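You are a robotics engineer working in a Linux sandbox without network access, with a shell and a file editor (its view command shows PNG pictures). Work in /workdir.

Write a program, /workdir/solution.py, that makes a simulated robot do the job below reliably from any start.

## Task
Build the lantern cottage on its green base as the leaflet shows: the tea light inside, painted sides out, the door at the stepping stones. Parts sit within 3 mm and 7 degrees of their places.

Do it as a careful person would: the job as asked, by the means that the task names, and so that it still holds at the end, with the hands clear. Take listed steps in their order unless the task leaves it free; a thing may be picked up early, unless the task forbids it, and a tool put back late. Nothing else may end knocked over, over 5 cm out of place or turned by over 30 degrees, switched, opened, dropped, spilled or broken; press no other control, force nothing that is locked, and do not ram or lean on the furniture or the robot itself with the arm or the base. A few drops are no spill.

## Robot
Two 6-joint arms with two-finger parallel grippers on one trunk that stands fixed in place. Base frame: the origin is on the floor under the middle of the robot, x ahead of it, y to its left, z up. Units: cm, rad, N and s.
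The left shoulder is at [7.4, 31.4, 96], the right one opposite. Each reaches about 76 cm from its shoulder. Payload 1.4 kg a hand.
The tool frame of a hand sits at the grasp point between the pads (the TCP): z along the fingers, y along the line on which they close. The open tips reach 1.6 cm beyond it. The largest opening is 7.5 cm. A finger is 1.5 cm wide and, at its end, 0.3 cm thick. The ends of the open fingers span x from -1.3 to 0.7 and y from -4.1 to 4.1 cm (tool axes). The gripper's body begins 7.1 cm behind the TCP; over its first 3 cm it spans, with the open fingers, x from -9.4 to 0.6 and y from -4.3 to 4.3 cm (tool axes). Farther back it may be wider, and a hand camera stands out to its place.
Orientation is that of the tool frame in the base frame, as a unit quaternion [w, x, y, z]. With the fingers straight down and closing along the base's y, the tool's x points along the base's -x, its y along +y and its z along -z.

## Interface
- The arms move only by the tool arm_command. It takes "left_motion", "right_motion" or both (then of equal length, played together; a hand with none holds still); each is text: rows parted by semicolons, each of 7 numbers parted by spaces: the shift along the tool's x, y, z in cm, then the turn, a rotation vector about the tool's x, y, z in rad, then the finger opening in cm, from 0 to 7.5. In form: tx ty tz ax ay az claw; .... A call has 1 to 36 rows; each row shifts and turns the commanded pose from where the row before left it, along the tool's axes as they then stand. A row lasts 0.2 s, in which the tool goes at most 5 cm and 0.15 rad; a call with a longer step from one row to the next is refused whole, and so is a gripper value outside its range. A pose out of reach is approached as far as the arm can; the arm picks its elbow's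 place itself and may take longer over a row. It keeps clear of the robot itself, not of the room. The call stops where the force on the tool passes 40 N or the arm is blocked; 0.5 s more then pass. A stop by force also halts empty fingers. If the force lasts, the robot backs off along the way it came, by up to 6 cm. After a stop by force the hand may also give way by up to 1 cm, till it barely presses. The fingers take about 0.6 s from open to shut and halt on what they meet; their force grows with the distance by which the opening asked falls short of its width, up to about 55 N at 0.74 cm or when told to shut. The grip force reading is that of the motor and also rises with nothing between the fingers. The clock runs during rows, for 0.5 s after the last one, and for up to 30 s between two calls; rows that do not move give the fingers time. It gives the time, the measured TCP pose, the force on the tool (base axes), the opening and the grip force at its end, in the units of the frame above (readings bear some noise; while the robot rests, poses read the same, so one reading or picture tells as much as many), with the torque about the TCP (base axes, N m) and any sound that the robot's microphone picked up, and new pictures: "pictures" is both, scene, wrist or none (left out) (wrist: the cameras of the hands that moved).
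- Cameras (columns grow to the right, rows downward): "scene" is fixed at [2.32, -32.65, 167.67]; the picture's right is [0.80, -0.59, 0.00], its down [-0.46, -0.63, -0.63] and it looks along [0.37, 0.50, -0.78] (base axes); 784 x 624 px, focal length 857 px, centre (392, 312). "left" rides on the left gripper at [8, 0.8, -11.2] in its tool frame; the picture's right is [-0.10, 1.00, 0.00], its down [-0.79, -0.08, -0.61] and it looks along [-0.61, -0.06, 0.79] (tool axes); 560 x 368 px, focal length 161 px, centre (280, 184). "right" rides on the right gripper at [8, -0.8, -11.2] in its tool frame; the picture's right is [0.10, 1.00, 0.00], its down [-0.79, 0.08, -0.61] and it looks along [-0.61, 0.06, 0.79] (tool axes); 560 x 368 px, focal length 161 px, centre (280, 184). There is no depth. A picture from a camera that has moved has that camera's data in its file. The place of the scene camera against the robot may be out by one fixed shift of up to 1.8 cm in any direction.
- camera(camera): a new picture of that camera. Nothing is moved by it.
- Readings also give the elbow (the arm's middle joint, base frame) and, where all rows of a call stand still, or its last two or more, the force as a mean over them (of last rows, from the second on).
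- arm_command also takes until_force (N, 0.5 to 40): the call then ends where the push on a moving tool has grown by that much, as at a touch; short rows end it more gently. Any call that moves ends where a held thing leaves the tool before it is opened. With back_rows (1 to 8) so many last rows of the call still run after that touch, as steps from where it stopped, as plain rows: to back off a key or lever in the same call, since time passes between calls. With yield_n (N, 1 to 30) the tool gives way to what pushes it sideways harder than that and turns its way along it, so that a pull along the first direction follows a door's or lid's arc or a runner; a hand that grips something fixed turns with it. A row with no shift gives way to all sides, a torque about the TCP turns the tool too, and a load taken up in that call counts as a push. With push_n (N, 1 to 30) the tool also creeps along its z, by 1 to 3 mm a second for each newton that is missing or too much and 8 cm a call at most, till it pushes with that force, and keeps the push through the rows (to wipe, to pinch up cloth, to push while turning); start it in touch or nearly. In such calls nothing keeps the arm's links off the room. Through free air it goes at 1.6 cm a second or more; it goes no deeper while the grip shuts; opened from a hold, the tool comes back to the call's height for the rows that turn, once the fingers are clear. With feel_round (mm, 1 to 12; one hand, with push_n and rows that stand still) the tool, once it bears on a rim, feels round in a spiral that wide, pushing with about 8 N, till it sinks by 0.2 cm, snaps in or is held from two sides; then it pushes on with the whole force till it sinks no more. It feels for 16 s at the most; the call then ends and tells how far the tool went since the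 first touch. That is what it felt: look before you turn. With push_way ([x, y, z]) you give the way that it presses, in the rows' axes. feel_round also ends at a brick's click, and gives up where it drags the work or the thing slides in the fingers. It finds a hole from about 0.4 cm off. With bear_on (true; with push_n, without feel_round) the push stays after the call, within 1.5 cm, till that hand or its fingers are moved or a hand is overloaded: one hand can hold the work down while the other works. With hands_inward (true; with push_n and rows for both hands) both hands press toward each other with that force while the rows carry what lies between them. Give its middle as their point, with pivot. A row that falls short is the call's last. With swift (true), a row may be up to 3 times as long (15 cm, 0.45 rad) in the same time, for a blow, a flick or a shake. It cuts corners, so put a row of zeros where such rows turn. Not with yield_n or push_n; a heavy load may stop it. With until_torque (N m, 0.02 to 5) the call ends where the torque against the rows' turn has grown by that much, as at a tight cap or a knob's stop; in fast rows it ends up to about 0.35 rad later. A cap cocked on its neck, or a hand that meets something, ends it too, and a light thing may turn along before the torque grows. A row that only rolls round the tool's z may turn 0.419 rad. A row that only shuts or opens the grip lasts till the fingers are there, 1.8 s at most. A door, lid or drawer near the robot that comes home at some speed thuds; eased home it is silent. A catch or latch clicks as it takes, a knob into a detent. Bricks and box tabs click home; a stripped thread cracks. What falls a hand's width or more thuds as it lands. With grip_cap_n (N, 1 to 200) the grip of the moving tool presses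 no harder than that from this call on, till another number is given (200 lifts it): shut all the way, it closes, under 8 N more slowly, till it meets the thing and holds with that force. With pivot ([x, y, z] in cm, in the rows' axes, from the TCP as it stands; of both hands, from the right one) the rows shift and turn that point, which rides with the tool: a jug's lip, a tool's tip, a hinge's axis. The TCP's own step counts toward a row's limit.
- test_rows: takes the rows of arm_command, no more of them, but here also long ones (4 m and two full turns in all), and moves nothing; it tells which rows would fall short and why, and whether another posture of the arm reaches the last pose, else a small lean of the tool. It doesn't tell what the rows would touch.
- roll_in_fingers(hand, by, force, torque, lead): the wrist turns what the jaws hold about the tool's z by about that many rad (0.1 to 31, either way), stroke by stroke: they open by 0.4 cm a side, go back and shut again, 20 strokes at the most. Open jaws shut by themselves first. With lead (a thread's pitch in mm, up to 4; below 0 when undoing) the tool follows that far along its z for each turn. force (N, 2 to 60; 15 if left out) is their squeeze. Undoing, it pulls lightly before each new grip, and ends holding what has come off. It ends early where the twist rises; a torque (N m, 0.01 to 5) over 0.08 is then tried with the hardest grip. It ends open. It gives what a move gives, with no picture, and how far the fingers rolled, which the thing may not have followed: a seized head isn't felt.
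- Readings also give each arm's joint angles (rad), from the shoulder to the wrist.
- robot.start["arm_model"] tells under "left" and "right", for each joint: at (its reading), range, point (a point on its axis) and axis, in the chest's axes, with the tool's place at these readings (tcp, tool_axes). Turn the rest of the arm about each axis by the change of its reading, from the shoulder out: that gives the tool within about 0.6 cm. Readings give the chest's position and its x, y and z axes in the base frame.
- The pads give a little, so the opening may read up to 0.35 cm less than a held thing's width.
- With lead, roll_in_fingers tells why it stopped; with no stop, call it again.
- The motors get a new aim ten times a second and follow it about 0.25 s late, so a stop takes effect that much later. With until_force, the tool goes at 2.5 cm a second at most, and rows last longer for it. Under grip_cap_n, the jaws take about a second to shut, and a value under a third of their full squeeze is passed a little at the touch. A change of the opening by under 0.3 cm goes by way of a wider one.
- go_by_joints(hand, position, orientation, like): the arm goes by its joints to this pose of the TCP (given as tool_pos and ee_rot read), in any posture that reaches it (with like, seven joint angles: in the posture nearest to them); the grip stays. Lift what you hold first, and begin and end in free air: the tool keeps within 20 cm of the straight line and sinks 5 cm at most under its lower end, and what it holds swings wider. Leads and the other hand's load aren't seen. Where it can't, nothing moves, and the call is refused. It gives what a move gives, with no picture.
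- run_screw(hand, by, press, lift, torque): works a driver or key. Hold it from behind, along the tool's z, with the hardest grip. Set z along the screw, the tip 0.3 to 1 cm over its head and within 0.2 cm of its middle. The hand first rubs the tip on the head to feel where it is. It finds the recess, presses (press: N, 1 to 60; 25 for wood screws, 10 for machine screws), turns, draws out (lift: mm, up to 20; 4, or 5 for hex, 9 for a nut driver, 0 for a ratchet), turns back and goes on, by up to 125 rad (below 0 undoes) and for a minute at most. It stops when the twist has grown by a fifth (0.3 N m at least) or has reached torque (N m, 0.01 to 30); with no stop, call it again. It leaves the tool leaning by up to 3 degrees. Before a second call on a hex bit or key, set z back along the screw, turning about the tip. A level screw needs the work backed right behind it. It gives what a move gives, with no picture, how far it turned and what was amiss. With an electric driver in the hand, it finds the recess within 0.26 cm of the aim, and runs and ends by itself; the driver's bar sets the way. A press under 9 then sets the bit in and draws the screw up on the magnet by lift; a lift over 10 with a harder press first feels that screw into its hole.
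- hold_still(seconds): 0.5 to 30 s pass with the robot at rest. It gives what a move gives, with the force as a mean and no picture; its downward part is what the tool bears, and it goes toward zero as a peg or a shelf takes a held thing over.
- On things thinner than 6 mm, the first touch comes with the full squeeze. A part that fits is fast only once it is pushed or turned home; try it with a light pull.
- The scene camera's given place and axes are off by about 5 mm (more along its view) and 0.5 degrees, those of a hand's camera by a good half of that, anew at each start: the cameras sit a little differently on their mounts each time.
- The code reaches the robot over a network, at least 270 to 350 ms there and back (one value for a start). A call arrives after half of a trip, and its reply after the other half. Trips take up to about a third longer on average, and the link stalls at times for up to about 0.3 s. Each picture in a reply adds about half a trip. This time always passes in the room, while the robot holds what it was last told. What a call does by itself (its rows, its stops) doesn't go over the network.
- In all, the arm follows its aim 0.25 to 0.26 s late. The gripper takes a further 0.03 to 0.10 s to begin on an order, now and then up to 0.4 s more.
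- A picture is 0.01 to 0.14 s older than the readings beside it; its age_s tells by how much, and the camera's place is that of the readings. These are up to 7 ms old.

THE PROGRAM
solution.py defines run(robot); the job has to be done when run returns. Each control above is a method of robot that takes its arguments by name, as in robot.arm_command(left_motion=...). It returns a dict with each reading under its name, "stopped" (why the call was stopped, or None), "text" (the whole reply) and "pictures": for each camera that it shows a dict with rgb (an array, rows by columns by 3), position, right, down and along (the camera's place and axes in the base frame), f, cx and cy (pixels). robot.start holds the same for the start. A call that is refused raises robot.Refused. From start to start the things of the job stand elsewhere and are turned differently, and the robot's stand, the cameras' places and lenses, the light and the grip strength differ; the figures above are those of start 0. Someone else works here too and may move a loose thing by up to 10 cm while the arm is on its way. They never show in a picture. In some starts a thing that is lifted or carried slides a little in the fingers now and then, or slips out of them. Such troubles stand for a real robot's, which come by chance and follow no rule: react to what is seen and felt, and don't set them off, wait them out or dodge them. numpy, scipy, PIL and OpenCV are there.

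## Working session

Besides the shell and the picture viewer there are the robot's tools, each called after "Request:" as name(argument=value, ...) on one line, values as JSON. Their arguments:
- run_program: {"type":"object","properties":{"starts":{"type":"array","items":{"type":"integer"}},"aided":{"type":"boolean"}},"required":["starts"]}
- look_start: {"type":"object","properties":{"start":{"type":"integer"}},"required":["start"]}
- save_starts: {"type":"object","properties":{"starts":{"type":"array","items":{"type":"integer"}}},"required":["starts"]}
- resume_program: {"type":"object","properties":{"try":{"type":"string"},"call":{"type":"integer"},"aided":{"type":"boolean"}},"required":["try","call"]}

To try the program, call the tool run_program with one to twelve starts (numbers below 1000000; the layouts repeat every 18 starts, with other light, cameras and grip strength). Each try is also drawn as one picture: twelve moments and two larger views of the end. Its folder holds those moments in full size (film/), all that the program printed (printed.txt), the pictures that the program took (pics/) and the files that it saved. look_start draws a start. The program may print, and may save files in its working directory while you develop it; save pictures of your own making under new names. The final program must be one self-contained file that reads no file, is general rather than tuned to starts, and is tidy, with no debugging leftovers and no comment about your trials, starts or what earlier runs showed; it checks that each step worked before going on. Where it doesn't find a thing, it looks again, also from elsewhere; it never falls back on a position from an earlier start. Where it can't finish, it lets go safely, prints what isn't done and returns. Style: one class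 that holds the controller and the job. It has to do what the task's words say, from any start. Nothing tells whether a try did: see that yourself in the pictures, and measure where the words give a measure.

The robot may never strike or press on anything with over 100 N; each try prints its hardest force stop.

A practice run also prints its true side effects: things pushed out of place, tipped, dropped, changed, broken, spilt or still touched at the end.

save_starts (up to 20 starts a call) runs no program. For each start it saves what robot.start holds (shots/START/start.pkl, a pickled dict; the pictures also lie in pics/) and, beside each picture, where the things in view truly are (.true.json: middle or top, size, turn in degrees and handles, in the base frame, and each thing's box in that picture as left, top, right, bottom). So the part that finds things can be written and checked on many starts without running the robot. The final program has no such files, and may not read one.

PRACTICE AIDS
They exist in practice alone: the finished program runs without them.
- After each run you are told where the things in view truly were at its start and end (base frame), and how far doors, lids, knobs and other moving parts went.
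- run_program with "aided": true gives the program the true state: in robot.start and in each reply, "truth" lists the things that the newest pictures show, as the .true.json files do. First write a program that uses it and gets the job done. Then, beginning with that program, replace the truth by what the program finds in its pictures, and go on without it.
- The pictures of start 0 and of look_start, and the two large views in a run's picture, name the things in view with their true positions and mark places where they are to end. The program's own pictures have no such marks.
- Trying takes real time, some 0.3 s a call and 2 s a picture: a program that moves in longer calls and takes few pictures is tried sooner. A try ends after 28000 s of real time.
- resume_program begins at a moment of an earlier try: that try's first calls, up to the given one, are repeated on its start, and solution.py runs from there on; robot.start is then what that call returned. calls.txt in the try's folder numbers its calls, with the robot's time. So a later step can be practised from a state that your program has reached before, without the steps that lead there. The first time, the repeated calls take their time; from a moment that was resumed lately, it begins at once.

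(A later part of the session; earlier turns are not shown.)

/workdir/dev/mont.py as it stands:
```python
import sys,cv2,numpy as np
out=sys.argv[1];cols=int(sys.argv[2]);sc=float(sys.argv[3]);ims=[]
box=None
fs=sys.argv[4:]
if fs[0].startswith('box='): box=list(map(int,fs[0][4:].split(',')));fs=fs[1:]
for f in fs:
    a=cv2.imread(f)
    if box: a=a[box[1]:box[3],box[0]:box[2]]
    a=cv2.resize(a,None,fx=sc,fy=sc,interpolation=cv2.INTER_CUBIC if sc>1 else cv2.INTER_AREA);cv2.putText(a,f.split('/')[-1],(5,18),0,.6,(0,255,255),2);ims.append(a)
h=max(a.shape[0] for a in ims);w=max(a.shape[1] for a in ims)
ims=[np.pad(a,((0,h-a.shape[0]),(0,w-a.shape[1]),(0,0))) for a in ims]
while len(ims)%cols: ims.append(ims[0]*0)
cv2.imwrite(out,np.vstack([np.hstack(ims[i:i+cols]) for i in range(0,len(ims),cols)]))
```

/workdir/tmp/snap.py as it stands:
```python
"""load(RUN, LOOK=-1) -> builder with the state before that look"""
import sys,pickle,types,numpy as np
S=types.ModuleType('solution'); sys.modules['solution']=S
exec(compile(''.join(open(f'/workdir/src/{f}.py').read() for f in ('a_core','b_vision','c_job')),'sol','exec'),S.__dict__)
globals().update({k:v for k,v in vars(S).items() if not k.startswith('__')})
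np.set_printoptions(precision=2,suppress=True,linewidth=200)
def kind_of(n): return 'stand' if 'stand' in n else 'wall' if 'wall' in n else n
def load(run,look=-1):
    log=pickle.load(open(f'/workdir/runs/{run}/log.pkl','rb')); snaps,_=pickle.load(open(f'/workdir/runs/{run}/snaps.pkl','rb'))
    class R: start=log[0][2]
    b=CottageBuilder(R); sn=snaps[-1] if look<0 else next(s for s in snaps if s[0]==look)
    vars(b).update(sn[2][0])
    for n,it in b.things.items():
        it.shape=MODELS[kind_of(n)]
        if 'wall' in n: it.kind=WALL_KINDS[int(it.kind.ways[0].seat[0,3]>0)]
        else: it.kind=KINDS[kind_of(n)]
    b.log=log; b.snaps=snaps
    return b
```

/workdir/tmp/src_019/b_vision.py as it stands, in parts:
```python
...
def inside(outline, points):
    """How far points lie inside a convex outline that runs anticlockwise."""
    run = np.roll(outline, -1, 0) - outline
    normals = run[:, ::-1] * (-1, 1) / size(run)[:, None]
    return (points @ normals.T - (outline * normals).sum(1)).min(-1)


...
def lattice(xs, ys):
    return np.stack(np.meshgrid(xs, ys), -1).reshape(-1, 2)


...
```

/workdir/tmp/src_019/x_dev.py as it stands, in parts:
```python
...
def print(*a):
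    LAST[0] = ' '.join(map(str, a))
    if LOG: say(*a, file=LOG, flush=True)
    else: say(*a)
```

Request:
run_program(starts=[52,54,56,57,59,61,62,63,64,65,66,67], aided=true)

```text
start 52: the program ran to its end; ended at 519 s after 257 calls; force stops 0; side effects: none; picture: runs/019_start52/film.png
truly, at the start (base frame, cm): cottage base middle [48.6, 5.3, 76.1], turned -23.0 degrees; door gable middle [55.3, 27.0, 80.0], turned -95.0 degrees; cottage wall middle [48.4, 27.6, 77.7], turned -95.0 degrees; window gable middle [56.4, -17.2, 80.0], turned -118.0 degrees; cottage wall middle [50.2, -13.9, 77.7], turned -118.0 degrees; cottage roof middle [38.6, 42.7, 78.5], turned -36.0 degrees; chimney middle [40.6, -11.3, 75.4], turned 26.0 degrees; electric tea light middle [31.9, -2.6, 75.8], turned -119.0 degrees; slotted stand middle [51.8, 27.3, 74.8], turned -95.0 degrees; slotted stand middle [53.3, -15.5, 74.8], turned -118.0 degrees
truly, at the end (base frame, cm): cottage base middle [48.6, 5.3, 76.1], turned -24.0 degrees; door gable middle [45.6, 3.2, 80.5], turned -23.0 degrees; window gable middle [49.1, 11.3, 80.5], turned 157.0 degrees; cottage wall middle [43.8, 8.8, 78.2], turned -113.0 degrees; cottage roof middle [47.3, 7.1, 84.3], turned -24.0 degrees; chimney middle [48.8, 10.4, 89.1], turned 66.0 degrees; door lever middle [8.9, 62.2, 102.1], turned to -0.0 degrees (shut 0.0, open 40.0); slotted stand middle [51.6, 27.3, 74.8], turned -95.0 degrees; slotted stand middle [52.9, -15.5, 74.8], turned -118.0 degrees
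truly, parts that move: door lever turns from 0 (shut) to 40 (open) degrees: -0 at the start, -0 to -0 on the way, -0 at the end
The cottage is built. TL high ok | WG ~ high ok | ! no free way for the right hand. no free way for the right hand. | FW x ~ ok | SW x ok | DG ok | R ok | C ok wall 915 cpu 115

start 54: the program ran to its end; ended at 498 s after 226 calls; force stops 0; side effects: none; picture: runs/019_start54/film.png
truly, at the start (base frame, cm): cottage base middle [44.3, 15.6, 76.1], turned 101.0 degrees; door gable middle [56.1, 36.3, 80.0], turned -80.0 degrees; cottage wall middle [49.2, 35.1, 77.7], turned -80.0 degrees; window gable middle [54.5, -2.1, 80.0], turned -87.0 degrees; cottage wall middle [47.5, -2.4, 77.7], turned -87.0 degrees; cottage roof middle [43.2, 53.2, 78.5], turned -67.0 degrees; chimney middle [62.2, -0.5, 75.4], turned 0.0 degrees; electric tea light middle [38.0, -7.1, 75.8], turned 29.0 degrees; slotted stand middle [52.6, 35.7, 74.8], turned -80.0 degrees; slotted stand middle [51.0, -2.2, 74.8], turned -87.0 degrees
truly, at the end (base frame, cm): cottage base middle [44.3, 15.6, 76.1], turned 101.0 degrees; door gable middle [47.9, 14.3, 80.5], turned 101.0 degrees; window gable middle [39.2, 12.6, 80.5], turned -79.0 degrees; cottage wall middle [44.2, 9.6, 78.2], turned 11.0 degrees; cottage roof middle [43.6, 13.5, 84.3], turned 101.0 degrees; chimney middle [40.1, 12.9, 89.0], turned 13.0 degrees; slotted stand middle [52.9, 35.8, 74.8], turned -79.0 degrees; door lever middle [13.9, 72.2, 102.1], turned to -0.0 degrees (shut 0.0, open 40.0)
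truly, parts that move: door lever turns from 0 (shut) to 40 (open) degrees: -0 at the start, -0 to -0 on the way, -0 at the end
The cottage is built. TL ok | WG ok | ! the second wall slid down as it was lifted. | SW ~ ok | FW ok | DG ok | R T ~ ok | C ok wall 788 cpu 89

start 56: the program ran to its end; ended at 492 s after 247 calls; force stops 0; side effects: none; picture: runs/019_start56/film.png
truly, at the start (base frame, cm): cottage base middle [44.1, 12.8, 76.1], turned 178.0 degrees; door gable middle [55.6, 32.7, 80.0], turned -99.0 degrees; cottage wall middle [48.7, 33.7, 77.7], turned -99.0 degrees; window gable middle [56.6, -3.3, 80.0], turned -90.0 degrees; cottage wall middle [49.6, -3.2, 77.7], turned -90.0 degrees; cottage roof middle [36.6, 51.1, 78.5], turned -146.0 degrees; chimney middle [50.5, -17.9, 75.4], turned -142.0 degrees; electric tea light middle [40.0, -1.7, 75.8], turned 161.0 degrees; slotted stand middle [53.1, -3.3, 74.8], turned -90.0 degrees; slotted stand middle [52.1, 33.2, 74.8], turned -99.0 degrees
truly, at the end (base frame, cm): cottage base middle [44.1, 12.8, 76.1], turned 178.0 degrees; door gable middle [46.2, 15.9, 80.5], turned 179.0 degrees; window gable middle [46.0, 7.1, 80.5], turned -1.0 degrees; cottage wall middle [42.3, 11.6, 78.2], turned -92.0 degrees; cottage roof middle [46.1, 11.6, 84.3], turned 179.0 degrees; chimney middle [46.1, 8.1, 89.0], turned 179.0 degrees; slotted stand middle [52.0, 33.2, 74.8], turned -99.0 degrees
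The cottage is built. TL ok | WG ok | FW ~ ok | SW ok | DG ~ x ~ ok | ! the roof slipped out of the fingers. | R high high ok | C ok wall 871 cpu 108

start 57: the program ran to its end; ended at 506 s after 245 calls; force stops 0; side effects: none; picture: runs/019_start57/film.png
truly, at the start (base frame, cm): cottage base middle [51.9, -2.6, 76.1], turned -167.0 degrees; door gable middle [50.8, 18.2, 80.0], turned -88.0 degrees; cottage wall middle [43.8, 18.0, 77.7], turned -88.0 degrees; window gable middle [60.1, -22.8, 80.0], turned -95.0 degrees; cottage wall middle [53.1, -22.2, 77.7], turned -95.0 degrees; cottage roof middle [44.8, 33.0, 78.5], turned 178.0 degrees; chimney middle [37.9, -12.0, 75.4], turned 53.0 degrees; electric tea light middle [38.9, -24.9, 75.8], turned 150.0 degrees; slotted stand middle [47.3, 18.1, 74.8], turned -88.0 degrees; slotted stand middle [56.6, -22.5, 74.8], turned -95.0 degrees
truly, at the end (base frame, cm): cottage base middle [51.9, -2.6, 76.1], turned -167.0 degrees; door gable middle [53.0, 1.0, 80.5], turned -167.0 degrees; cottage wall middle [50.4, -4.3, 78.2], turned -77.0 degrees; window gable middle [55.2, -7.6, 80.5], turned 13.0 degrees; cottage roof middle [54.1, -3.3, 84.3], turned -166.0 degrees; chimney middle [55.0, -6.7, 89.1], turned 13.0 degrees; electric tea light middle [54.0, -3.2, 77.0], turned -137.0 degrees; slotted stand middle [47.3, 18.1, 74.8], turned -88.0 degrees; slotted stand middle [56.5, -22.5, 74.8], turned -94.0 degrees; door middle [-15.0, 52.2, 99.9], turned to 0.0 degrees (shut 0.0, open 100.0)
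truly, parts that move: door turns from 0 (shut) to 100 (open) degrees: 0 at the start, 0 to 0 on the way, 0 at the end; door lever turns from 0 (shut) to 40 (open) degrees: -0 at the start, -0 to -0 on the way, -0 at the end
The cottage is built. TL ok | WG T high ok | SW ok | FW T ok | DG ok | R ok | C ok wall 865 cpu 105

start 59: the program ran to its end; ended at 629 s after 299 calls; force stops 0; side effects: none; picture: runs/019_start59/film.png
truly, at the start (base frame, cm): cottage base middle [47.2, 13.5, 76.1], turned 91.0 degrees; door gable middle [52.0, 35.6, 80.0], turned -69.0 degrees; cottage wall middle [45.5, 33.1, 77.7], turned -69.0 degrees; window gable middle [59.5, -5.5, 80.0], turned -109.0 degrees; cottage wall middle [52.9, -3.2, 77.7], turned -109.0 degrees; cottage roof middle [46.0, 54.8, 78.5], turned -96.0 degrees; chimney middle [40.7, -21.4, 75.4], turned -129.0 degrees; electric tea light middle [44.2, -7.7, 75.8], turned 155.0 degrees; slotted stand middle [48.7, 34.3, 74.8], turned -69.0 degrees; leaflet middle [69.7, 27.5, 87.3], turned -91.0 degrees; slotted stand middle [56.2, -4.3, 74.8], turned -109.0 degrees
truly, at the end (base frame, cm): cottage base middle [47.2, 13.5, 76.1], turned 91.0 degrees; door gable middle [50.5, 11.6, 80.5], turned 91.0 degrees; cottage wall middle [45.9, 7.7, 78.2], turned 1.0 degrees; window gable middle [41.5, 11.5, 80.5], turned -89.0 degrees; cottage wall middle [45.8, 15.3, 78.2], turned -179.0 degrees; cottage roof middle [46.1, 11.5, 84.3], turned 90.0 degrees; chimney middle [42.5, 11.4, 89.1], turned -90.0 degrees; electric tea light middle [46.1, 11.6, 77.0], turned 125.0 degrees; slotted stand middle [48.7, 34.3, 74.8], turned -69.0 degrees
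truly, parts that move: door lever turns from 0 (shut) to 40 (open) degrees: -0 at the start, -0 to -0 on the way, -0 at the end
The cottage is built. TL ok | WG ok | SW ok | FW ok | DG high T high high high T ok | R T ok | C ok wall 1087 cpu 138

start 61: the program ran to its end; ended at 485 s after 224 calls; force stops 0; side effects: none; picture: runs/019_start61/film.png
truly, at the start (base frame, cm): cottage base middle [49.2, 4.1, 76.1], turned 91.0 degrees; door gable middle [51.7, 23.2, 80.0], turned -89.0 degrees; cottage wall middle [44.7, 23.1, 77.7], turned -89.0 degrees; window gable middle [54.8, -16.4, 80.0], turned -100.0 degrees; cottage wall middle [47.9, -15.2, 77.7], turned -100.0 degrees; cottage roof middle [37.2, 39.8, 78.5], turned 138.0 degrees; chimney middle [48.9, -30.6, 75.4], turned -91.0 degrees; electric tea light middle [34.4, -9.9, 75.8], turned -36.0 degrees; slotted stand middle [48.2, 23.1, 74.8], turned -89.0 degrees; slotted stand middle [51.3, -15.8, 74.8], turned -100.0 degrees; leaflet middle [71.4, -5.5, 87.3], turned -84.0 degrees
truly, at the end (base frame, cm): cottage base middle [49.2, 4.1, 76.1], turned 91.0 degrees; door gable middle [52.4, 2.1, 80.5], turned 91.0 degrees; cottage wall middle [48.0, -1.7, 78.2], turned 1.0 degrees; window gable middle [43.5, 2.1, 80.5], turned -89.0 degrees; cottage roof middle [48.0, 2.1, 84.3], turned 90.0 degrees; chimney middle [44.5, 2.1, 89.1], turned 0.0 degrees; door lever middle [8.9, 57.2, 102.1], turned to -0.0 degrees (shut 0.0, open 40.0); slotted stand middle [48.1, 23.1, 74.8], turned -89.0 degrees; slotted stand middle [51.2, -15.7, 74.8], turned -100.0 degrees
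truly, parts that move: door lever turns from 0 (shut) to 40 (open) degrees: -0 at the start, -0 to -0 on the way, -0 at the end
The cottage is built. ! the tea light is not where it was. the base is not where it was. | TL ok | WG ok | SW ok | FW ok | DG T ok | R ok | C ok wall 828 cpu 106

start 62: the program ran to its end; ended at 427 s after 198 calls; force stops 0; side effects: none; picture: runs/019_start62/film.png
truly, at the start (base frame, cm): cottage base middle [47.6, 10.0, 76.1], turned -171.0 degrees; door gable middle [59.8, 31.6, 80.0], turned -88.0 degrees; cottage wall middle [52.8, 31.3, 77.7], turned -88.0 degrees; window gable middle [53.0, -8.3, 80.0], turned -96.0 degrees; cottage wall middle [46.1, -7.6, 77.7], turned -96.0 degrees; cottage roof middle [42.3, 36.6, 78.5], turned 14.0 degrees; chimney middle [60.6, 5.5, 75.4], turned 121.0 degrees; electric tea light middle [36.3, -7.0, 75.8], turned 100.0 degrees; slotted stand middle [49.5, -8.0, 74.8], turned -96.0 degrees; slotted stand middle [56.3, 31.4, 74.8], turned -88.0 degrees
truly, at the end (base frame, cm): cottage base middle [47.6, 10.0, 76.1], turned -171.0 degrees; door gable middle [49.2, 13.4, 80.5], turned -172.0 degrees; window gable middle [50.5, 4.7, 80.5], turned 9.0 degrees; cottage wall middle [46.0, 8.4, 78.2], turned -81.0 degrees; cottage roof middle [49.8, 9.1, 84.3], turned -172.0 degrees; chimney middle [50.4, 5.5, 89.1], turned -173.0 degrees; slotted stand middle [55.9, 31.4, 74.8], turned -88.0 degrees; slotted stand middle [48.9, -7.7, 74.8], turned -96.0 degrees
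The cottage is built. C T ok | TL ok | WG ~ ok | SW ok | FW ok | DG ~ ok | R ~ ok wall 742 cpu 88

start 63: the program ran to its end; ended at 1207 s after 407 calls; force stops 0; side effects: none; picture: runs/019_start63/film.png
truly, at the start (base frame, cm): cottage base middle [53.0, 2.0, 76.1], turned -87.0 degrees; door gable middle [62.2, 26.3, 80.0], turned -71.0 degrees; cottage wall middle [55.6, 24.0, 77.7], turned -71.0 degrees; window gable middle [55.8, -17.0, 80.0], turned -79.0 degrees; cottage wall middle [48.9, -18.3, 77.7], turned -79.0 degrees; cottage roof middle [43.0, 28.6, 78.5], turned 164.0 degrees; chimney middle [36.5, -7.5, 75.4], turned 118.0 degrees; electric tea light middle [64.2, -29.7, 75.8], turned -64.0 degrees; slotted stand middle [58.9, 25.2, 74.8], turned -71.0 degrees; slotted stand middle [52.3, -17.6, 74.8], turned -79.0 degrees; door lever middle [13.9, 57.2, 102.1], turned to -0.0 degrees (shut 0.0, open 40.0)
truly, at the end (base frame, cm): cottage base middle [53.0, 2.0, 76.1], turned -87.0 degrees; door gable middle [62.2, 26.3, 80.0], turned -71.0 degrees; cottage wall middle [55.6, 24.0, 77.7], turned -71.0 degrees; window gable middle [55.8, -17.0, 80.0], turned -79.0 degrees; cottage wall middle [48.9, -18.3, 77.7], turned -79.0 degrees; cottage roof middle [43.0, 28.6, 78.5], turned 164.0 degrees; chimney middle [36.5, -7.5, 75.4], turned 118.0 degrees; electric tea light middle [64.2, -29.7, 75.8], turned -64.0 degrees; door lever middle [13.9, 57.2, 102.1], turned to -0.0 degrees (shut 0.0, open 40.0); slotted stand middle [52.3, -17.6, 74.8], turned -79.0 degrees; slotted stand middle [58.9, 25.2, 74.8], turned -71.0 degrees
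truly, parts that move: door lever turns from 0 (shut) to 40 (open) degrees: -0 at the start, -0 to -0 on the way, -0 at the end
Not in place: tea light, window gable, first wall, second wall, door gable, roof, chimney. ! the tea light was not found. the tea light was not found. the tea light was not found. the tea light was not found. the tea light was not found. the tea light was not found. the tea light was not found. the tea light was not found. the tea light was not found. the tea light was not found. the tea light was not found. the tea light was not found. the tea light was not found. the tea light was not found. the tea light was not found. the tea light was not found. wall 1232 cpu 226

start 64: the program ran to its end; ended at 560 s after 275 calls; force stops 0; side effects: none; picture: runs/019_start64/film.png
truly, at the start (base frame, cm): cottage base middle [45.4, 2.5, 76.1], turned 100.0 degrees; door gable middle [55.3, 21.4, 80.0], turned -83.0 degrees; cottage wall middle [48.3, 20.6, 77.7], turned -83.0 degrees; window gable middle [53.7, -20.4, 80.0], turned -84.0 degrees; cottage wall middle [46.7, -21.1, 77.7], turned -84.0 degrees; cottage roof middle [41.9, 37.8, 78.5], turned -62.0 degrees; chimney middle [57.5, -10.0, 75.4], turned 174.0 degrees; electric tea light middle [37.2, -19.4, 75.8], turned 150.0 degrees; slotted stand middle [51.8, 21.0, 74.8], turned -83.0 degrees; slotted stand middle [50.2, -20.7, 74.8], turned -84.0 degrees
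truly, at the end (base frame, cm): cottage base middle [45.4, 2.5, 76.1], turned 100.0 degrees; door gable middle [48.9, 1.0, 80.5], turned 100.0 degrees; window gable middle [40.2, -0.5, 80.5], turned -80.0 degrees; cottage wall middle [45.3, -3.5, 78.2], turned 10.0 degrees; cottage roof middle [44.7, 0.3, 84.3], turned 100.0 degrees; chimney middle [41.2, -0.4, 89.1], turned -170.0 degrees; slotted stand middle [50.0, -20.8, 74.8], turned -84.0 degrees; slotted stand middle [51.7, 21.0, 74.8], turned -85.0 degrees
truly, parts that move: door lever turns from 0 (shut) to 40 (open) degrees: -0 at the start, -0 to -0 on the way, -0 at the end
The cottage is built. TL high ok | WG ok | FW x ok | SW ok | DG T ok | R T ok | C x ok wall 941 cpu 113

start 65: the program ran to its end; ended at 444 s after 211 calls; force stops 0; side effects: none; picture: runs/019_start65/film.png
truly, at the start (base frame, cm): cottage base middle [48.2, 17.7, 76.1], turned -85.0 degrees; door gable middle [53.5, 34.9, 80.0], turned -102.0 degrees; cottage wall middle [46.7, 36.4, 77.7], turned -102.0 degrees; window gable middle [52.9, -3.1, 80.0], turned -106.0 degrees; cottage wall middle [46.2, -1.2, 77.7], turned -106.0 degrees; cottage roof middle [32.6, 37.1, 78.5], turned -15.0 degrees; chimney middle [36.4, 2.1, 75.4], turned -142.0 degrees; electric tea light middle [27.5, 22.4, 75.8], turned -146.0 degrees; slotted stand middle [49.5, -2.2, 74.8], turned -106.0 degrees; slotted stand middle [50.1, 35.6, 74.8], turned -102.0 degrees; leaflet middle [70.4, 20.7, 87.3], turned -94.0 degrees
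truly, at the end (base frame, cm): cottage base middle [48.2, 17.7, 76.1], turned -85.0 degrees; door gable middle [44.8, 19.5, 80.5], turned -85.0 degrees; window gable middle [53.7, 20.2, 80.5], turned 95.0 degrees; cottage wall middle [49.7, 16.0, 78.2], turned 5.0 degrees; cottage roof middle [49.2, 19.8, 84.3], turned -85.0 degrees; chimney middle [52.7, 20.0, 89.1], turned -176.0 degrees; slotted stand middle [50.0, 35.7, 74.8], turned -102.0 degrees
truly, parts that move: door lever turns from 0 (shut) to 40 (open) degrees: -0 at the start, -0 to -0 on the way, -0 at the end
The cottage is built. TL ok | ! aim the fingers missed the window gable. | WG TURN T ok | SW ok | FW ok | DG ok | R ok | C ok wall 769 cpu 90

start 66: the program ran to its end; ended at 354 s after 172 calls; force stops 0; side effects: none; picture: runs/019_start66/film.png
truly, at the start (base frame, cm): cottage base middle [43.5, 14.9, 76.1], turned 178.0 degrees; door gable middle [55.8, 35.4, 80.0], turned -70.0 degrees; cottage wall middle [49.2, 33.0, 77.7], turned -70.0 degrees; window gable middle [54.0, -11.5, 80.0], turned -83.0 degrees; cottage wall middle [47.1, -12.4, 77.7], turned -83.0 degrees; cottage roof middle [44.5, 52.9, 78.5], turned -105.0 degrees; chimney middle [34.9, 1.3, 75.4], turned 60.0 degrees; electric tea light middle [39.1, -8.6, 75.8], turned 16.0 degrees; slotted stand middle [52.5, 34.2, 74.8], turned -70.0 degrees; slotted stand middle [50.5, -12.0, 74.8], turned -83.0 degrees; leaflet middle [72.8, 17.2, 87.3], turned -93.0 degrees
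truly, at the end (base frame, cm): cottage base middle [43.5, 14.9, 76.1], turned 178.0 degrees; door gable middle [45.6, 18.0, 80.5], turned 178.0 degrees; window gable middle [45.3, 9.1, 80.5], turned -2.0 degrees; cottage wall middle [41.6, 13.6, 78.2], turned -92.0 degrees; cottage roof middle [45.4, 13.7, 84.3], turned 178.0 degrees; chimney middle [45.4, 10.2, 89.0], turned -1.0 degrees; slotted stand middle [52.2, 34.1, 74.8], turned -70.0 degrees; slotted stand middle [50.0, -11.8, 74.8], turned -83.0 degrees
The cottage is built. TL ok | WG ok | FW ok | SW ok | DG ok | R ok | C ok wall 651 cpu 73

start 67: the program ran to its end; ended at 501 s after 241 calls; force stops 0; side effects: none; picture: runs/019_start67/film.png
truly, at the start (base frame, cm): cottage base middle [53.6, 11.3, 76.1], turned -87.0 degrees; door gable middle [56.2, 34.3, 80.0], turned -97.0 degrees; cottage wall middle [49.2, 35.1, 77.7], turned -97.0 degrees; window gable middle [59.3, -10.9, 80.0], turned -91.0 degrees; cottage wall middle [52.3, -10.8, 77.7], turned -91.0 degrees; cottage roof middle [37.9, 45.0, 78.5], turned -161.0 degrees; chimney middle [37.4, 3.2, 75.4], turned -25.0 degrees; electric tea light middle [41.1, -15.1, 75.8], turned -125.0 degrees; slotted stand middle [52.7, 34.7, 74.8], turned -97.0 degrees
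truly, at the end (base frame, cm): cottage base middle [53.6, 11.3, 76.1], turned -87.0 degrees; door gable middle [50.3, 13.1, 80.5], turned -86.0 degrees; window gable middle [59.1, 13.7, 80.5], turned 93.0 degrees; cottage wall middle [55.0, 9.6, 78.2], turned 4.0 degrees; cottage roof middle [54.6, 13.4, 84.3], turned -87.0 degrees; chimney middle [58.2, 13.6, 89.0], turned 94.0 degrees; slotted stand middle [52.4, 34.7, 74.8], turned -97.0 degrees
truly, parts that move: door lever turns from 0 (shut) to 40 (open) degrees: -0 at the start, -0 to -0 on the way, -0 at the end
The cottage is built. ! the tea light is not where it was. | TL T T ok | WG ~ T ok | SW ~ ok | FW ok | DG ok | R ok | C ok wall 847 cpu 104
```

```bash
cd /workdir; python tmp/endcheck.py 019; head -60 runs/019_start63/dev.txt | cut -c1-170; ls runs/019_start63 | head -20
```

```text
019_start52 7 base moved 0.0 max 0.16 1
019_start54 7 base moved 0.0 max 0.20 2 chim 0.20 2
019_start56 7 base moved 0.0 max 0.23 1 chim 0.23 1
019_start57 7 base moved 0.0 max 0.17 1
019_start59 7 base moved 0.0 max 0.21 1 wall-1 0.21 0
019_start61 7 base moved 0.0 max 0.18 1
019_start62 7 base moved 0.0 max 0.20 2 ligh 0.20 0
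019_start63 5 base moved 0.0 max 35.25 172 door 25.73 16 wind 21.45 172 roof 27.54 109 chim 27.76 25 ligh 35.25 0
019_start64 7 base moved 0.0 max 0.22 0 chim 0.22 0
019_start65 7 base moved 0.0 max 0.17 1
019_start66 7 base moved 0.0 max 0.18 1
019_start67 7 base moved 0.0 max 0.19 1
   find base () {} merit 7 at [57.06  0.91 78.  ] moved [57.06 0.91 4.00 -5.93 -13.86 -176.54]
   find base () {} none
   find base () {} merit 37 at [56.1   4.65 76.3 ] moved [-0.96 3.73 -1.70 7.90 0.48 88.92]
   find base () {} merit 144 at [56.18  5.14 75.88] moved [0.09 0.50 -0.42 0.81 -0.25 0.13]
   find base () {} merit 48 at [57.64  4.   77.23] moved [1.46 -1.14 1.35 -5.32 -0.09 4.27]
   find base () {} merit 83 at [53.82  1.55 74.92] moved [-3.83 -2.46 -2.31 -3.04 3.27 0.10]
   find base () {} merit 113 at [56.36  3.35 74.94] moved [2.54 1.81 0.01 5.76 -3.30 -4.66]
   find base () {} merit 80 at [54.95  5.95 76.12] moved [-1.41 2.59 1.18 3.90 1.03 0.22]
   find leaflet () {} merit 49 at [79.37  5.2  73.95] moved [79.37 5.20 -0.05 -0.39 0.07 -89.81]
   find window gable's stand () {} none
   find door gable's stand () {} merit 346 at [58.8  25.41 74.06] moved [58.80 25.41 0.06 0.58 0.09 -70.34]
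   find roof () {} merit 220 at [42.9  28.73 74.03] moved [42.90 28.73 0.03 0.15 0.20 163.87]
   find tea light () {} none
   find chimney () {} merit 52 at [36.53 -7.34 73.92] moved [36.53 -7.34 -0.08 -0.14 -0.25 116.80]
  look 6 c20 t50 surp [0.42 -0.97 -0.75 -3.13 3.21 1.10] lag [0.07 0.09 -0.10 0.12 0.01 0.13] base 1783 0.88, leaflet 297 0.84, door gable's stand 550 0.85, door gable 40
   find window gable's stand () {} merit 9 at [ 52.29 -17.48  73.94] moved [52.29 -17.48 -0.06 -0.27 -0.25 -79.15]
   find tea light () {} none
  look 7 c23 t84 surp [-0.01 0.03 -0.15 0.06 0.04 -0.04] lag [-0.16 0.01 0.18 0.24 0.02 -0.44] first wall 20 0.60 LOST tea light 1.8s
   find tea light () {} none
  look 8 c25 t88 surp [0.01 0.01 -0.08 0.02 0.01 0.00] lag [0.01 -0.11 0.13 -0.15 -0.17 0.20] first wall 23 0.61 LOST tea light 1.2s
   find tea light () {} none
  look 9 c28 t99 surp [-0.04 -0.04 0.03 -0.12 0.05 0.12] lag [-0.21 -0.14 -0.01 -0.43 0.34 0.40]  LOST tea light 1.1s
   find tea light () {} none
  look 10 c31 t108 surp [-0.07 0.17 -0.06 -0.12 -0.18 -0.10] lag [-0.07 -0.02 0.03 -0.01 -0.12 -0.22] first wall 26 0.55 LOST tea light 1.1s
   find tea light () {} none
  look 11 c34 t115 surp [-0.02 -0.01 -0.07 0.11 -0.00 0.20] lag [-0.16 -0.06 0.06 0.03 -0.02 0.13]  LOST tea light 1.1s
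   find tea light () {} none
  look 12 c37 t123 surp [-0.13 0.03 -0.24 0.01 0.24 -0.20] lag [0.03 0.01 0.14 0.36 -0.47 -0.24] first wall 46 0.60 LOST tea light 1.2s
   find tea light () {} none
  look 13 c40 t132 surp [0.01 -0.00 -0.14 -0.08 0.02 0.18] lag [-0.18 -0.08 -0.00 -0.12 0.37 0.25]  LOST tea light 1.1s
   find tea light () {} none
  look 14 c43 t140 surp [0.04 -0.20 -0.05 0.02 0.06 -0.15] lag [-0.13 -0.05 0.07 0.04 -0.08 0.09] window gable 47 0.64, first wall 31 0.53 LOST tea light 1.1s
   find tea light () {} none
  look 15 c46 t147 surp [-0.01 0.09 -0.03 -0.02 -0.07 0.01] lag [-0.18 -0.08 0.06 -0.03 0.10 -0.28]  LOST tea light 1.1s
Setback: the tea light was not found.
   find tea light () {} none
  look 16 c49 t156 surp [0.03 0.02 -0.05 -0.01 -0.03 0.01] lag [-0.07 -0.01 0.07 0.16 0.23 -0.27] first wall 23 0.57 LOST tea light 1.1s
   find tea light () {} none
  look 17 c52 t168 surp [0.10 -0.04 -0.01 -0.02 0.11 0.04] lag [-0.03 -0.08 0.03 -0.01 0.35 -0.08]  LOST tea light 1.1s
   find tea light () {} none
  look 18 c55 t177 surp [-0.06 0.05 0.11 0.03 -0.03 -0.04] lag [-0.09 -0.04 0.11 -0.06 -0.20 -0.15] first wall 26 0.56 LOST tea light 1.1s
   find tea light () {} none
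  look 19 c58 t183 surp [-0.03 0.01 -0.05 0.10 0.00 0.13] lag [-0.04 0.01 -0.05 0.01 0.48 0.23]  LOST tea light 1.1s
   find tea light () {} none
  look 20 c61 t191 surp [-0.03 0.02 -0.06 0.02 0.04 -0.02] lag [-0.08 -0.08 0.01 0.32 0.01 -0.02] first wall 46 0.58 LOST tea light 1.2s
   find tea light () {} none
  look 21 c64 t201 surp [0.00 -0.03 -0.07 -0.00 0.02 0.02] lag [-0.09 -0.00 -0.03 -0.13 0.54 -0.08]  LOST tea light 1.1s
   find tea light () {} none
  look 22 c67 t209 surp [0.02 -0.10 -0.10 0.00 -0.05 -0.03] lag [-0.25 -0.03 -0.08 -0.07 0.25 0.10] window gable's stand 99 0.64, first wall 31 0.53 LOST tea light 1.2s
   find tea light () {} none
  look 23 c70 t216 surp [-0.02 0.05 -0.04 -0.03 -0.03 0.01] lag [-0.03 -0.04 -0.02 -0.19 0.11 -0.09]  LOST tea light 1.2s
Setback: the tea light was not found.
   find tea light () {} none
  look 24 c73 t225 surp [0.02 0.02 -0.06 0.02 -0.04 -0.02] lag [-0.11 -0.12 0.07 0.26 0.29 -0.15] first wall 21 0.58 LOST tea light 1.2s
   find tea light () {} none
  look 25 c76 t236 surp [0.08 -0.03 -0.04 -0.04 0.06 -0.01] lag [-0.15 -0.09 0.01 -0.04 0.39 -0.02]  LOST tea light 1.1s
   find tea light () {} none
  look 26 c79 t245 surp [-0.04 0.03 0.07 0.02 0.02 -0.02] lag [-0.13 -0.03 0.06 -0.07 -0.07 -0.14] first wall 27 0.55 LOST tea light 1.1s
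   find tea light () {} none
  look 27 c82 t252 surp [-0.03 -0.00 -0.02 0.14 -0.00 0.05] lag [-0.09 0.04 0.02 0.10 -0.29 -0.08]  LOST tea light 1.1s
calls.txt
dev.txt
film
film.png
log.pkl
look001.jpg
look002.jpg
look003.jpg
look004.jpg
look005.jpg
look006.jpg
look007.jpg
look008.jpg
look009.jpg
look010.jpg
look011.jpg
look012.jpg
look013.jpg
look014.jpg
look015.jpg
```

```bash
cd /workdir; python dev/mont.py tmp/m.png 3 0.55 runs/019_start63/look00[7-9].jpg runs/019_start63/look01[0-5].jpg
```

```text
(no output)
```

View /workdir/tmp/m.png

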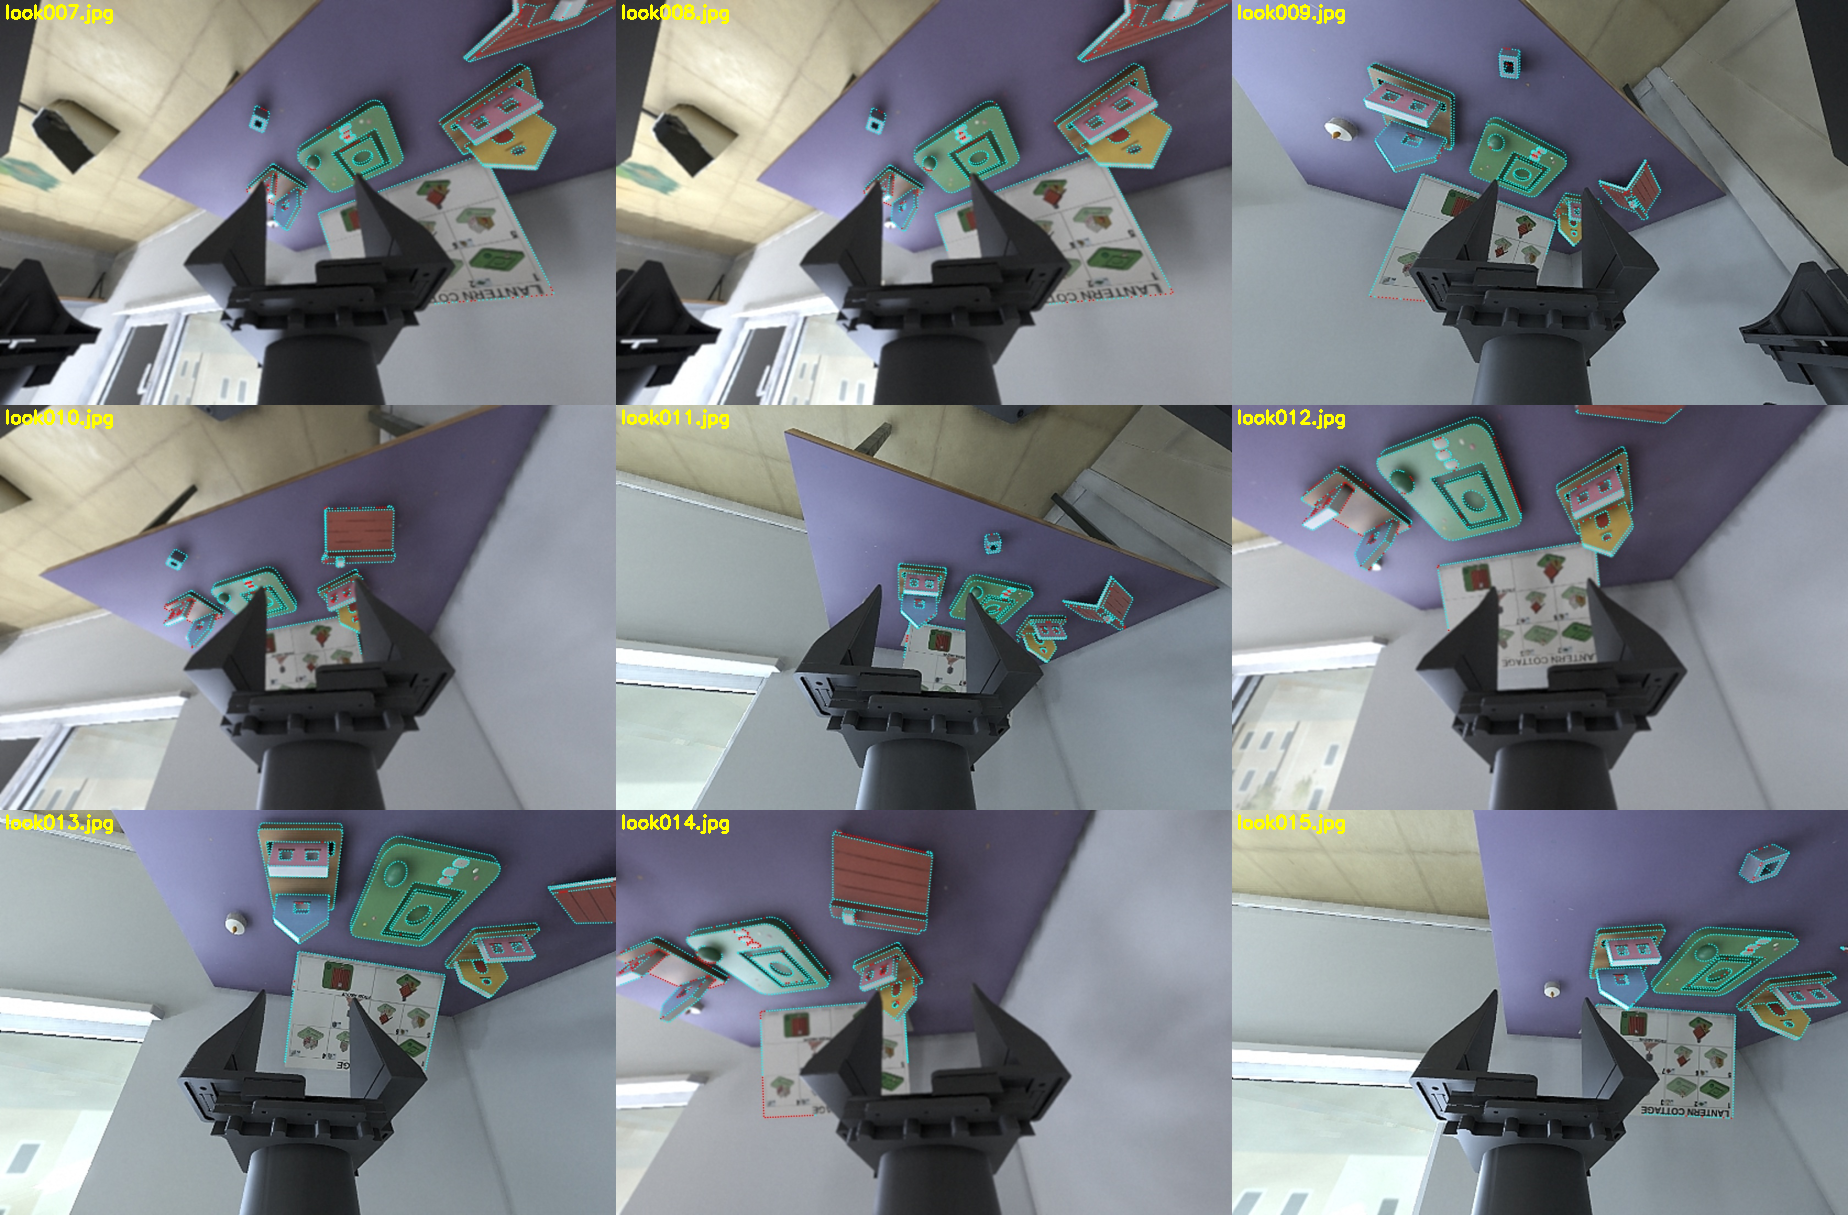

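View /workdir/runs/019_start63/film.png

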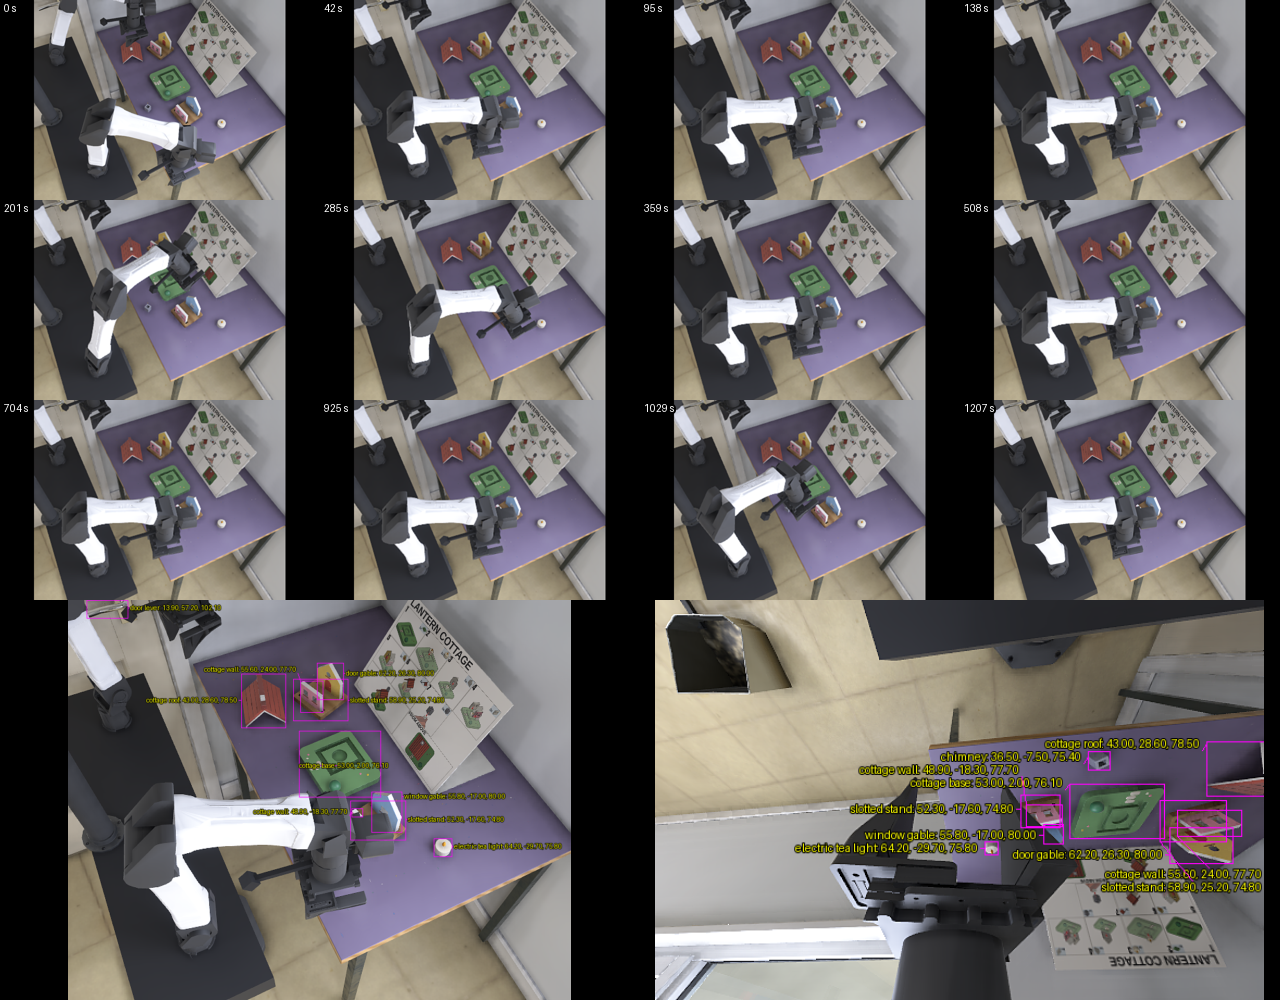

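```bash
cd /workdir; cat > tmp/t63.py <<'EOF'
import sys; sys.path.insert(0,'/workdir/tmp')
from snap import *
import glob
b=load('019_start63',9)
print(b.table.round(0).tolist())
print(inside(b.table,np.array([[64.2,-29.7]])))
# table outlines in all recent runs
TAB={0:(31,-28,92,69),1:(31,-41,90,53),2:(26,-33,86,63),3:(31,-48,91,48),4:(31,-38,90,57),5:(26,-27,86,65),6:(31,-38,91,59),7:(25,-42,82,54),8:(26,-32,86,64),9:(31,-43,92,54),10:(26,-43,86,53),11:(21,-28,80,66),12:(26,-33,86,63),13:(26,-33,86,63),14:(31,-36,92,61),15:(27,-48,85,46),16:(26,-37,87,59),17:(26,-37,87,59)}
for d in sorted(glob.glob('/workdir/runs/01[5-9]_*')):
    try: snaps,_=pickle.load(open(d+'/snaps.pkl','rb'))
    except Exception as e: continue
    t=snaps[-1][2][0]['table']; k=int(d.split('start')[1])%18; x0,y0,x1,y1=TAB[k]
    g=lattice(np.arange(x0+3,72.),np.arange(y0+3.,y1-3)); f=(inside(t,g)>0).mean()
    print(d[-11:],'%.2f'%f,np.r_[t.min(0)-(x0,y0),t.max(0)-(x1,y1)].round(0).astype(int),end=' | ')
EOF
python tmp/t63.py
```

```text
[[93.0, 45.0], [92.0, 47.0], [91.0, 48.0], [87.0, 54.0], [87.0, 54.0], [37.0, 54.0], [37.0, 54.0], [36.0, 53.0], [34.0, 36.0], [32.0, 27.0], [31.0, 19.0], [31.0, 19.0], [31.0, 1.0], [32.0, -32.0], [32.0, -40.0], [36.0, -36.0], [90.0, 30.0], [91.0, 32.0], [92.0, 34.0], [92.0, 37.0], [92.0, 37.0], [93.0, 39.0]]
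[-17.69]
015_start11 0.97 [0 0 3 2] | 015_start13 0.99 [0 0 1 1] | 015_start17 0.79 [5 9 6 9] | 015_start26 0.99 [0 0 0 0] | 015_start28 1.00 [0 0 2 0] | 015_start29 0.97 [0 0 2 2] | 015_start30 0.99 [0 0 1 0] | 015_start31 0.99 [0 1 2 1] | 015_start32 1.00 [ 0 -2  0 -2] | 015_start33 1.00 [-1  0  3  2] | 015_start34 0.99 [0 0 1 0] | 015_start35 0.86 [ 5  9  5 10] | 016_start13 0.99 [0 0 1 1] | 016_start28 1.00 [0 0 2 0] | 016_start29 0.96 [0 0 3 2] | 016_start35 0.85 [ 5 10  6 10] | 017_start26 0.99 [0 0 0 0] | 017_start32 1.00 [ 0 -2  0 -2] | 017_start36 1.00 [ 0  0 -3  1] | 017_start37 1.00 [ 0 -2  4  1] | 017_start38 0.99 [0 0 2 0] | 017_start39 1.00 [ 0  0  1 -1] | 017_start40 1.00 [0 0 2 1] | 017_start41 0.99 [0 0 2 4] | 017_start42 1.00 [0 0 2 0] | 017_start44 0.99 [0 0 2 0] | 017_start45 1.00 [0 0 1 0] | 017_start46 1.00 [0 1 1 0] | 018_start36 1.00 [ 0  0 -2  0] | 018_start47 0.96 [0 0 2 2] | 018_start48 0.99 [0 1 2 0] | 018_start49 0.99 [0 0 3 0] | 018_start50 1.00 [ 0 -2  1 -3] | 018_start51 1.00 [-1  0  3  2] | 018_start52 0.92 [ 0  0  1 -5] | 018_start53 0.86 [5 9 6 9] | 018_start54 1.00 [ 0  0 -1  0] | 018_start55 1.00 [ 0 -2  3  1] | 018_start58 0.94 [0 2 2 2] | 018_start60 1.00 [0 0 2 0] | 019_start52 0.93 [ 0  0  1 -5] | 019_start54 1.00 [0 0 0 0] | 019_start56 0.99 [0 0 1 0] | 019_start57 1.00 [0 0 1 1] | 019_start59 0.89 [ 0  0  2 -1] | 019_start61 0.94 [ 1  1  4 -1] | 019_start62 0.99 [ 0 -1  2  0] | 019_start63 0.73 [0 3 1 0] | 019_start64 1.00 [0 0 1 0] | 019_start65 0.97 [0 0 3 2] | 019_start66 0.99 [ 0  0  1 -1] | 019_start67 0.99 [0 0 2 1] | 
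```

```bash
cd /workdir; cat > tmp/tab.py <<'EOF'
import sys; sys.path.insert(0,'/workdir/tmp')
from snap import *
import glob
# cache survey pictures of all runs
out={}
for d in sorted(glob.glob('/workdir/runs/01[5-9]_*')):
    k=int(d.split('start')[1])
    if k in out: continue
    log=pickle.load(open(d+'/log.pkl','rb'))
    cams=[r for n,kw,r in log if n=='camera'][:12]
    out[k]=log[:24]
    out[k]=[(n,kw,{a:b for a,b in r.items() if n!='arm_command' or a!='pictures'}) for n,kw,r in log[:48]]
pickle.dump(out,open('/workdir/tmp/surveys.pkl','wb'))
print(sorted(out))
EOF
python tmp/tab.py; ls -la tmp/surveys.pkl; ls tmp/*.py | tr '\n' ' '; sed -n 1,14p runs/019_start63/calls.txt | cut -c1-100
```

```text
[11, 13, 17, 26, 28, 29, 30, 31, 32, 33, 34, 35, 36, 37, 38, 39, 40, 41, 42, 44, 45, 46, 47, 48, 49, 50, 51, 52, 53, 54, 55, 56, 57, 58, 59, 60, 61, 62, 63, 64, 65, 66, 67]
-rw-r--r-- 1 agent agent 643519512 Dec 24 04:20 tmp/surveys.pkl
tmp/a1.py tmp/ap.py tmp/att.py tmp/b1.py tmp/b2.py tmp/b3.py tmp/b4.py tmp/big.py tmp/c1.py tmp/e1.py tmp/e2.py tmp/e3.py tmp/e4.py tmp/ed.py tmp/endcheck.py tmp/ext1.py tmp/ext2.py tmp/f1.py tmp/flip.py tmp/flip2.py tmp/g1.py tmp/g2.py tmp/k0.py tmp/k1.py tmp/lag.py tmp/lag2.py tmp/lag3.py tmp/lag4.py tmp/lag5.py tmp/lag6.py tmp/lag7.py tmp/lag8.py tmp/lean.py tmp/ln.py tmp/ln2.py tmp/mc.py tmp/moves.py tmp/moves2.py tmp/ol.py tmp/ov.py tmp/p0.py tmp/p1.py tmp/p2.py tmp/p3.py tmp/p4.py tmp/pr.py tmp/pr2.py tmp/pw.py tmp/q1.py tmp/q2.py tmp/q3.py tmp/r1.py tmp/r2.py tmp/rc.py tmp/roofy.py tmp/rp.py tmp/rr.py tmp/s1.py tmp/s2.py tmp/s3.py tmp/s4.py tmp/signed.py tmp/sl.py tmp/slips.py tmp/snap.py tmp/t1.py tmp/t2.py tmp/t63.py tmp/tab.py tmp/tidy1.py tmp/tl.py tmp/tt.py tmp/v.py tmp/v1.py 1 2.1 s arm_command
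2 4.0 s arm_command
3 4.4 s camera
4 8.5 s arm_command
5 8.8 s camera
6 14.4 s arm_command
7 16.9 s arm_command
8 17.3 s camera
9 21.2 s arm_command
10 21.6 s camera
11 27.2 s arm_command
12 29.8 s arm_command
13 30.1 s camera
14 35.5 s arm_command
```

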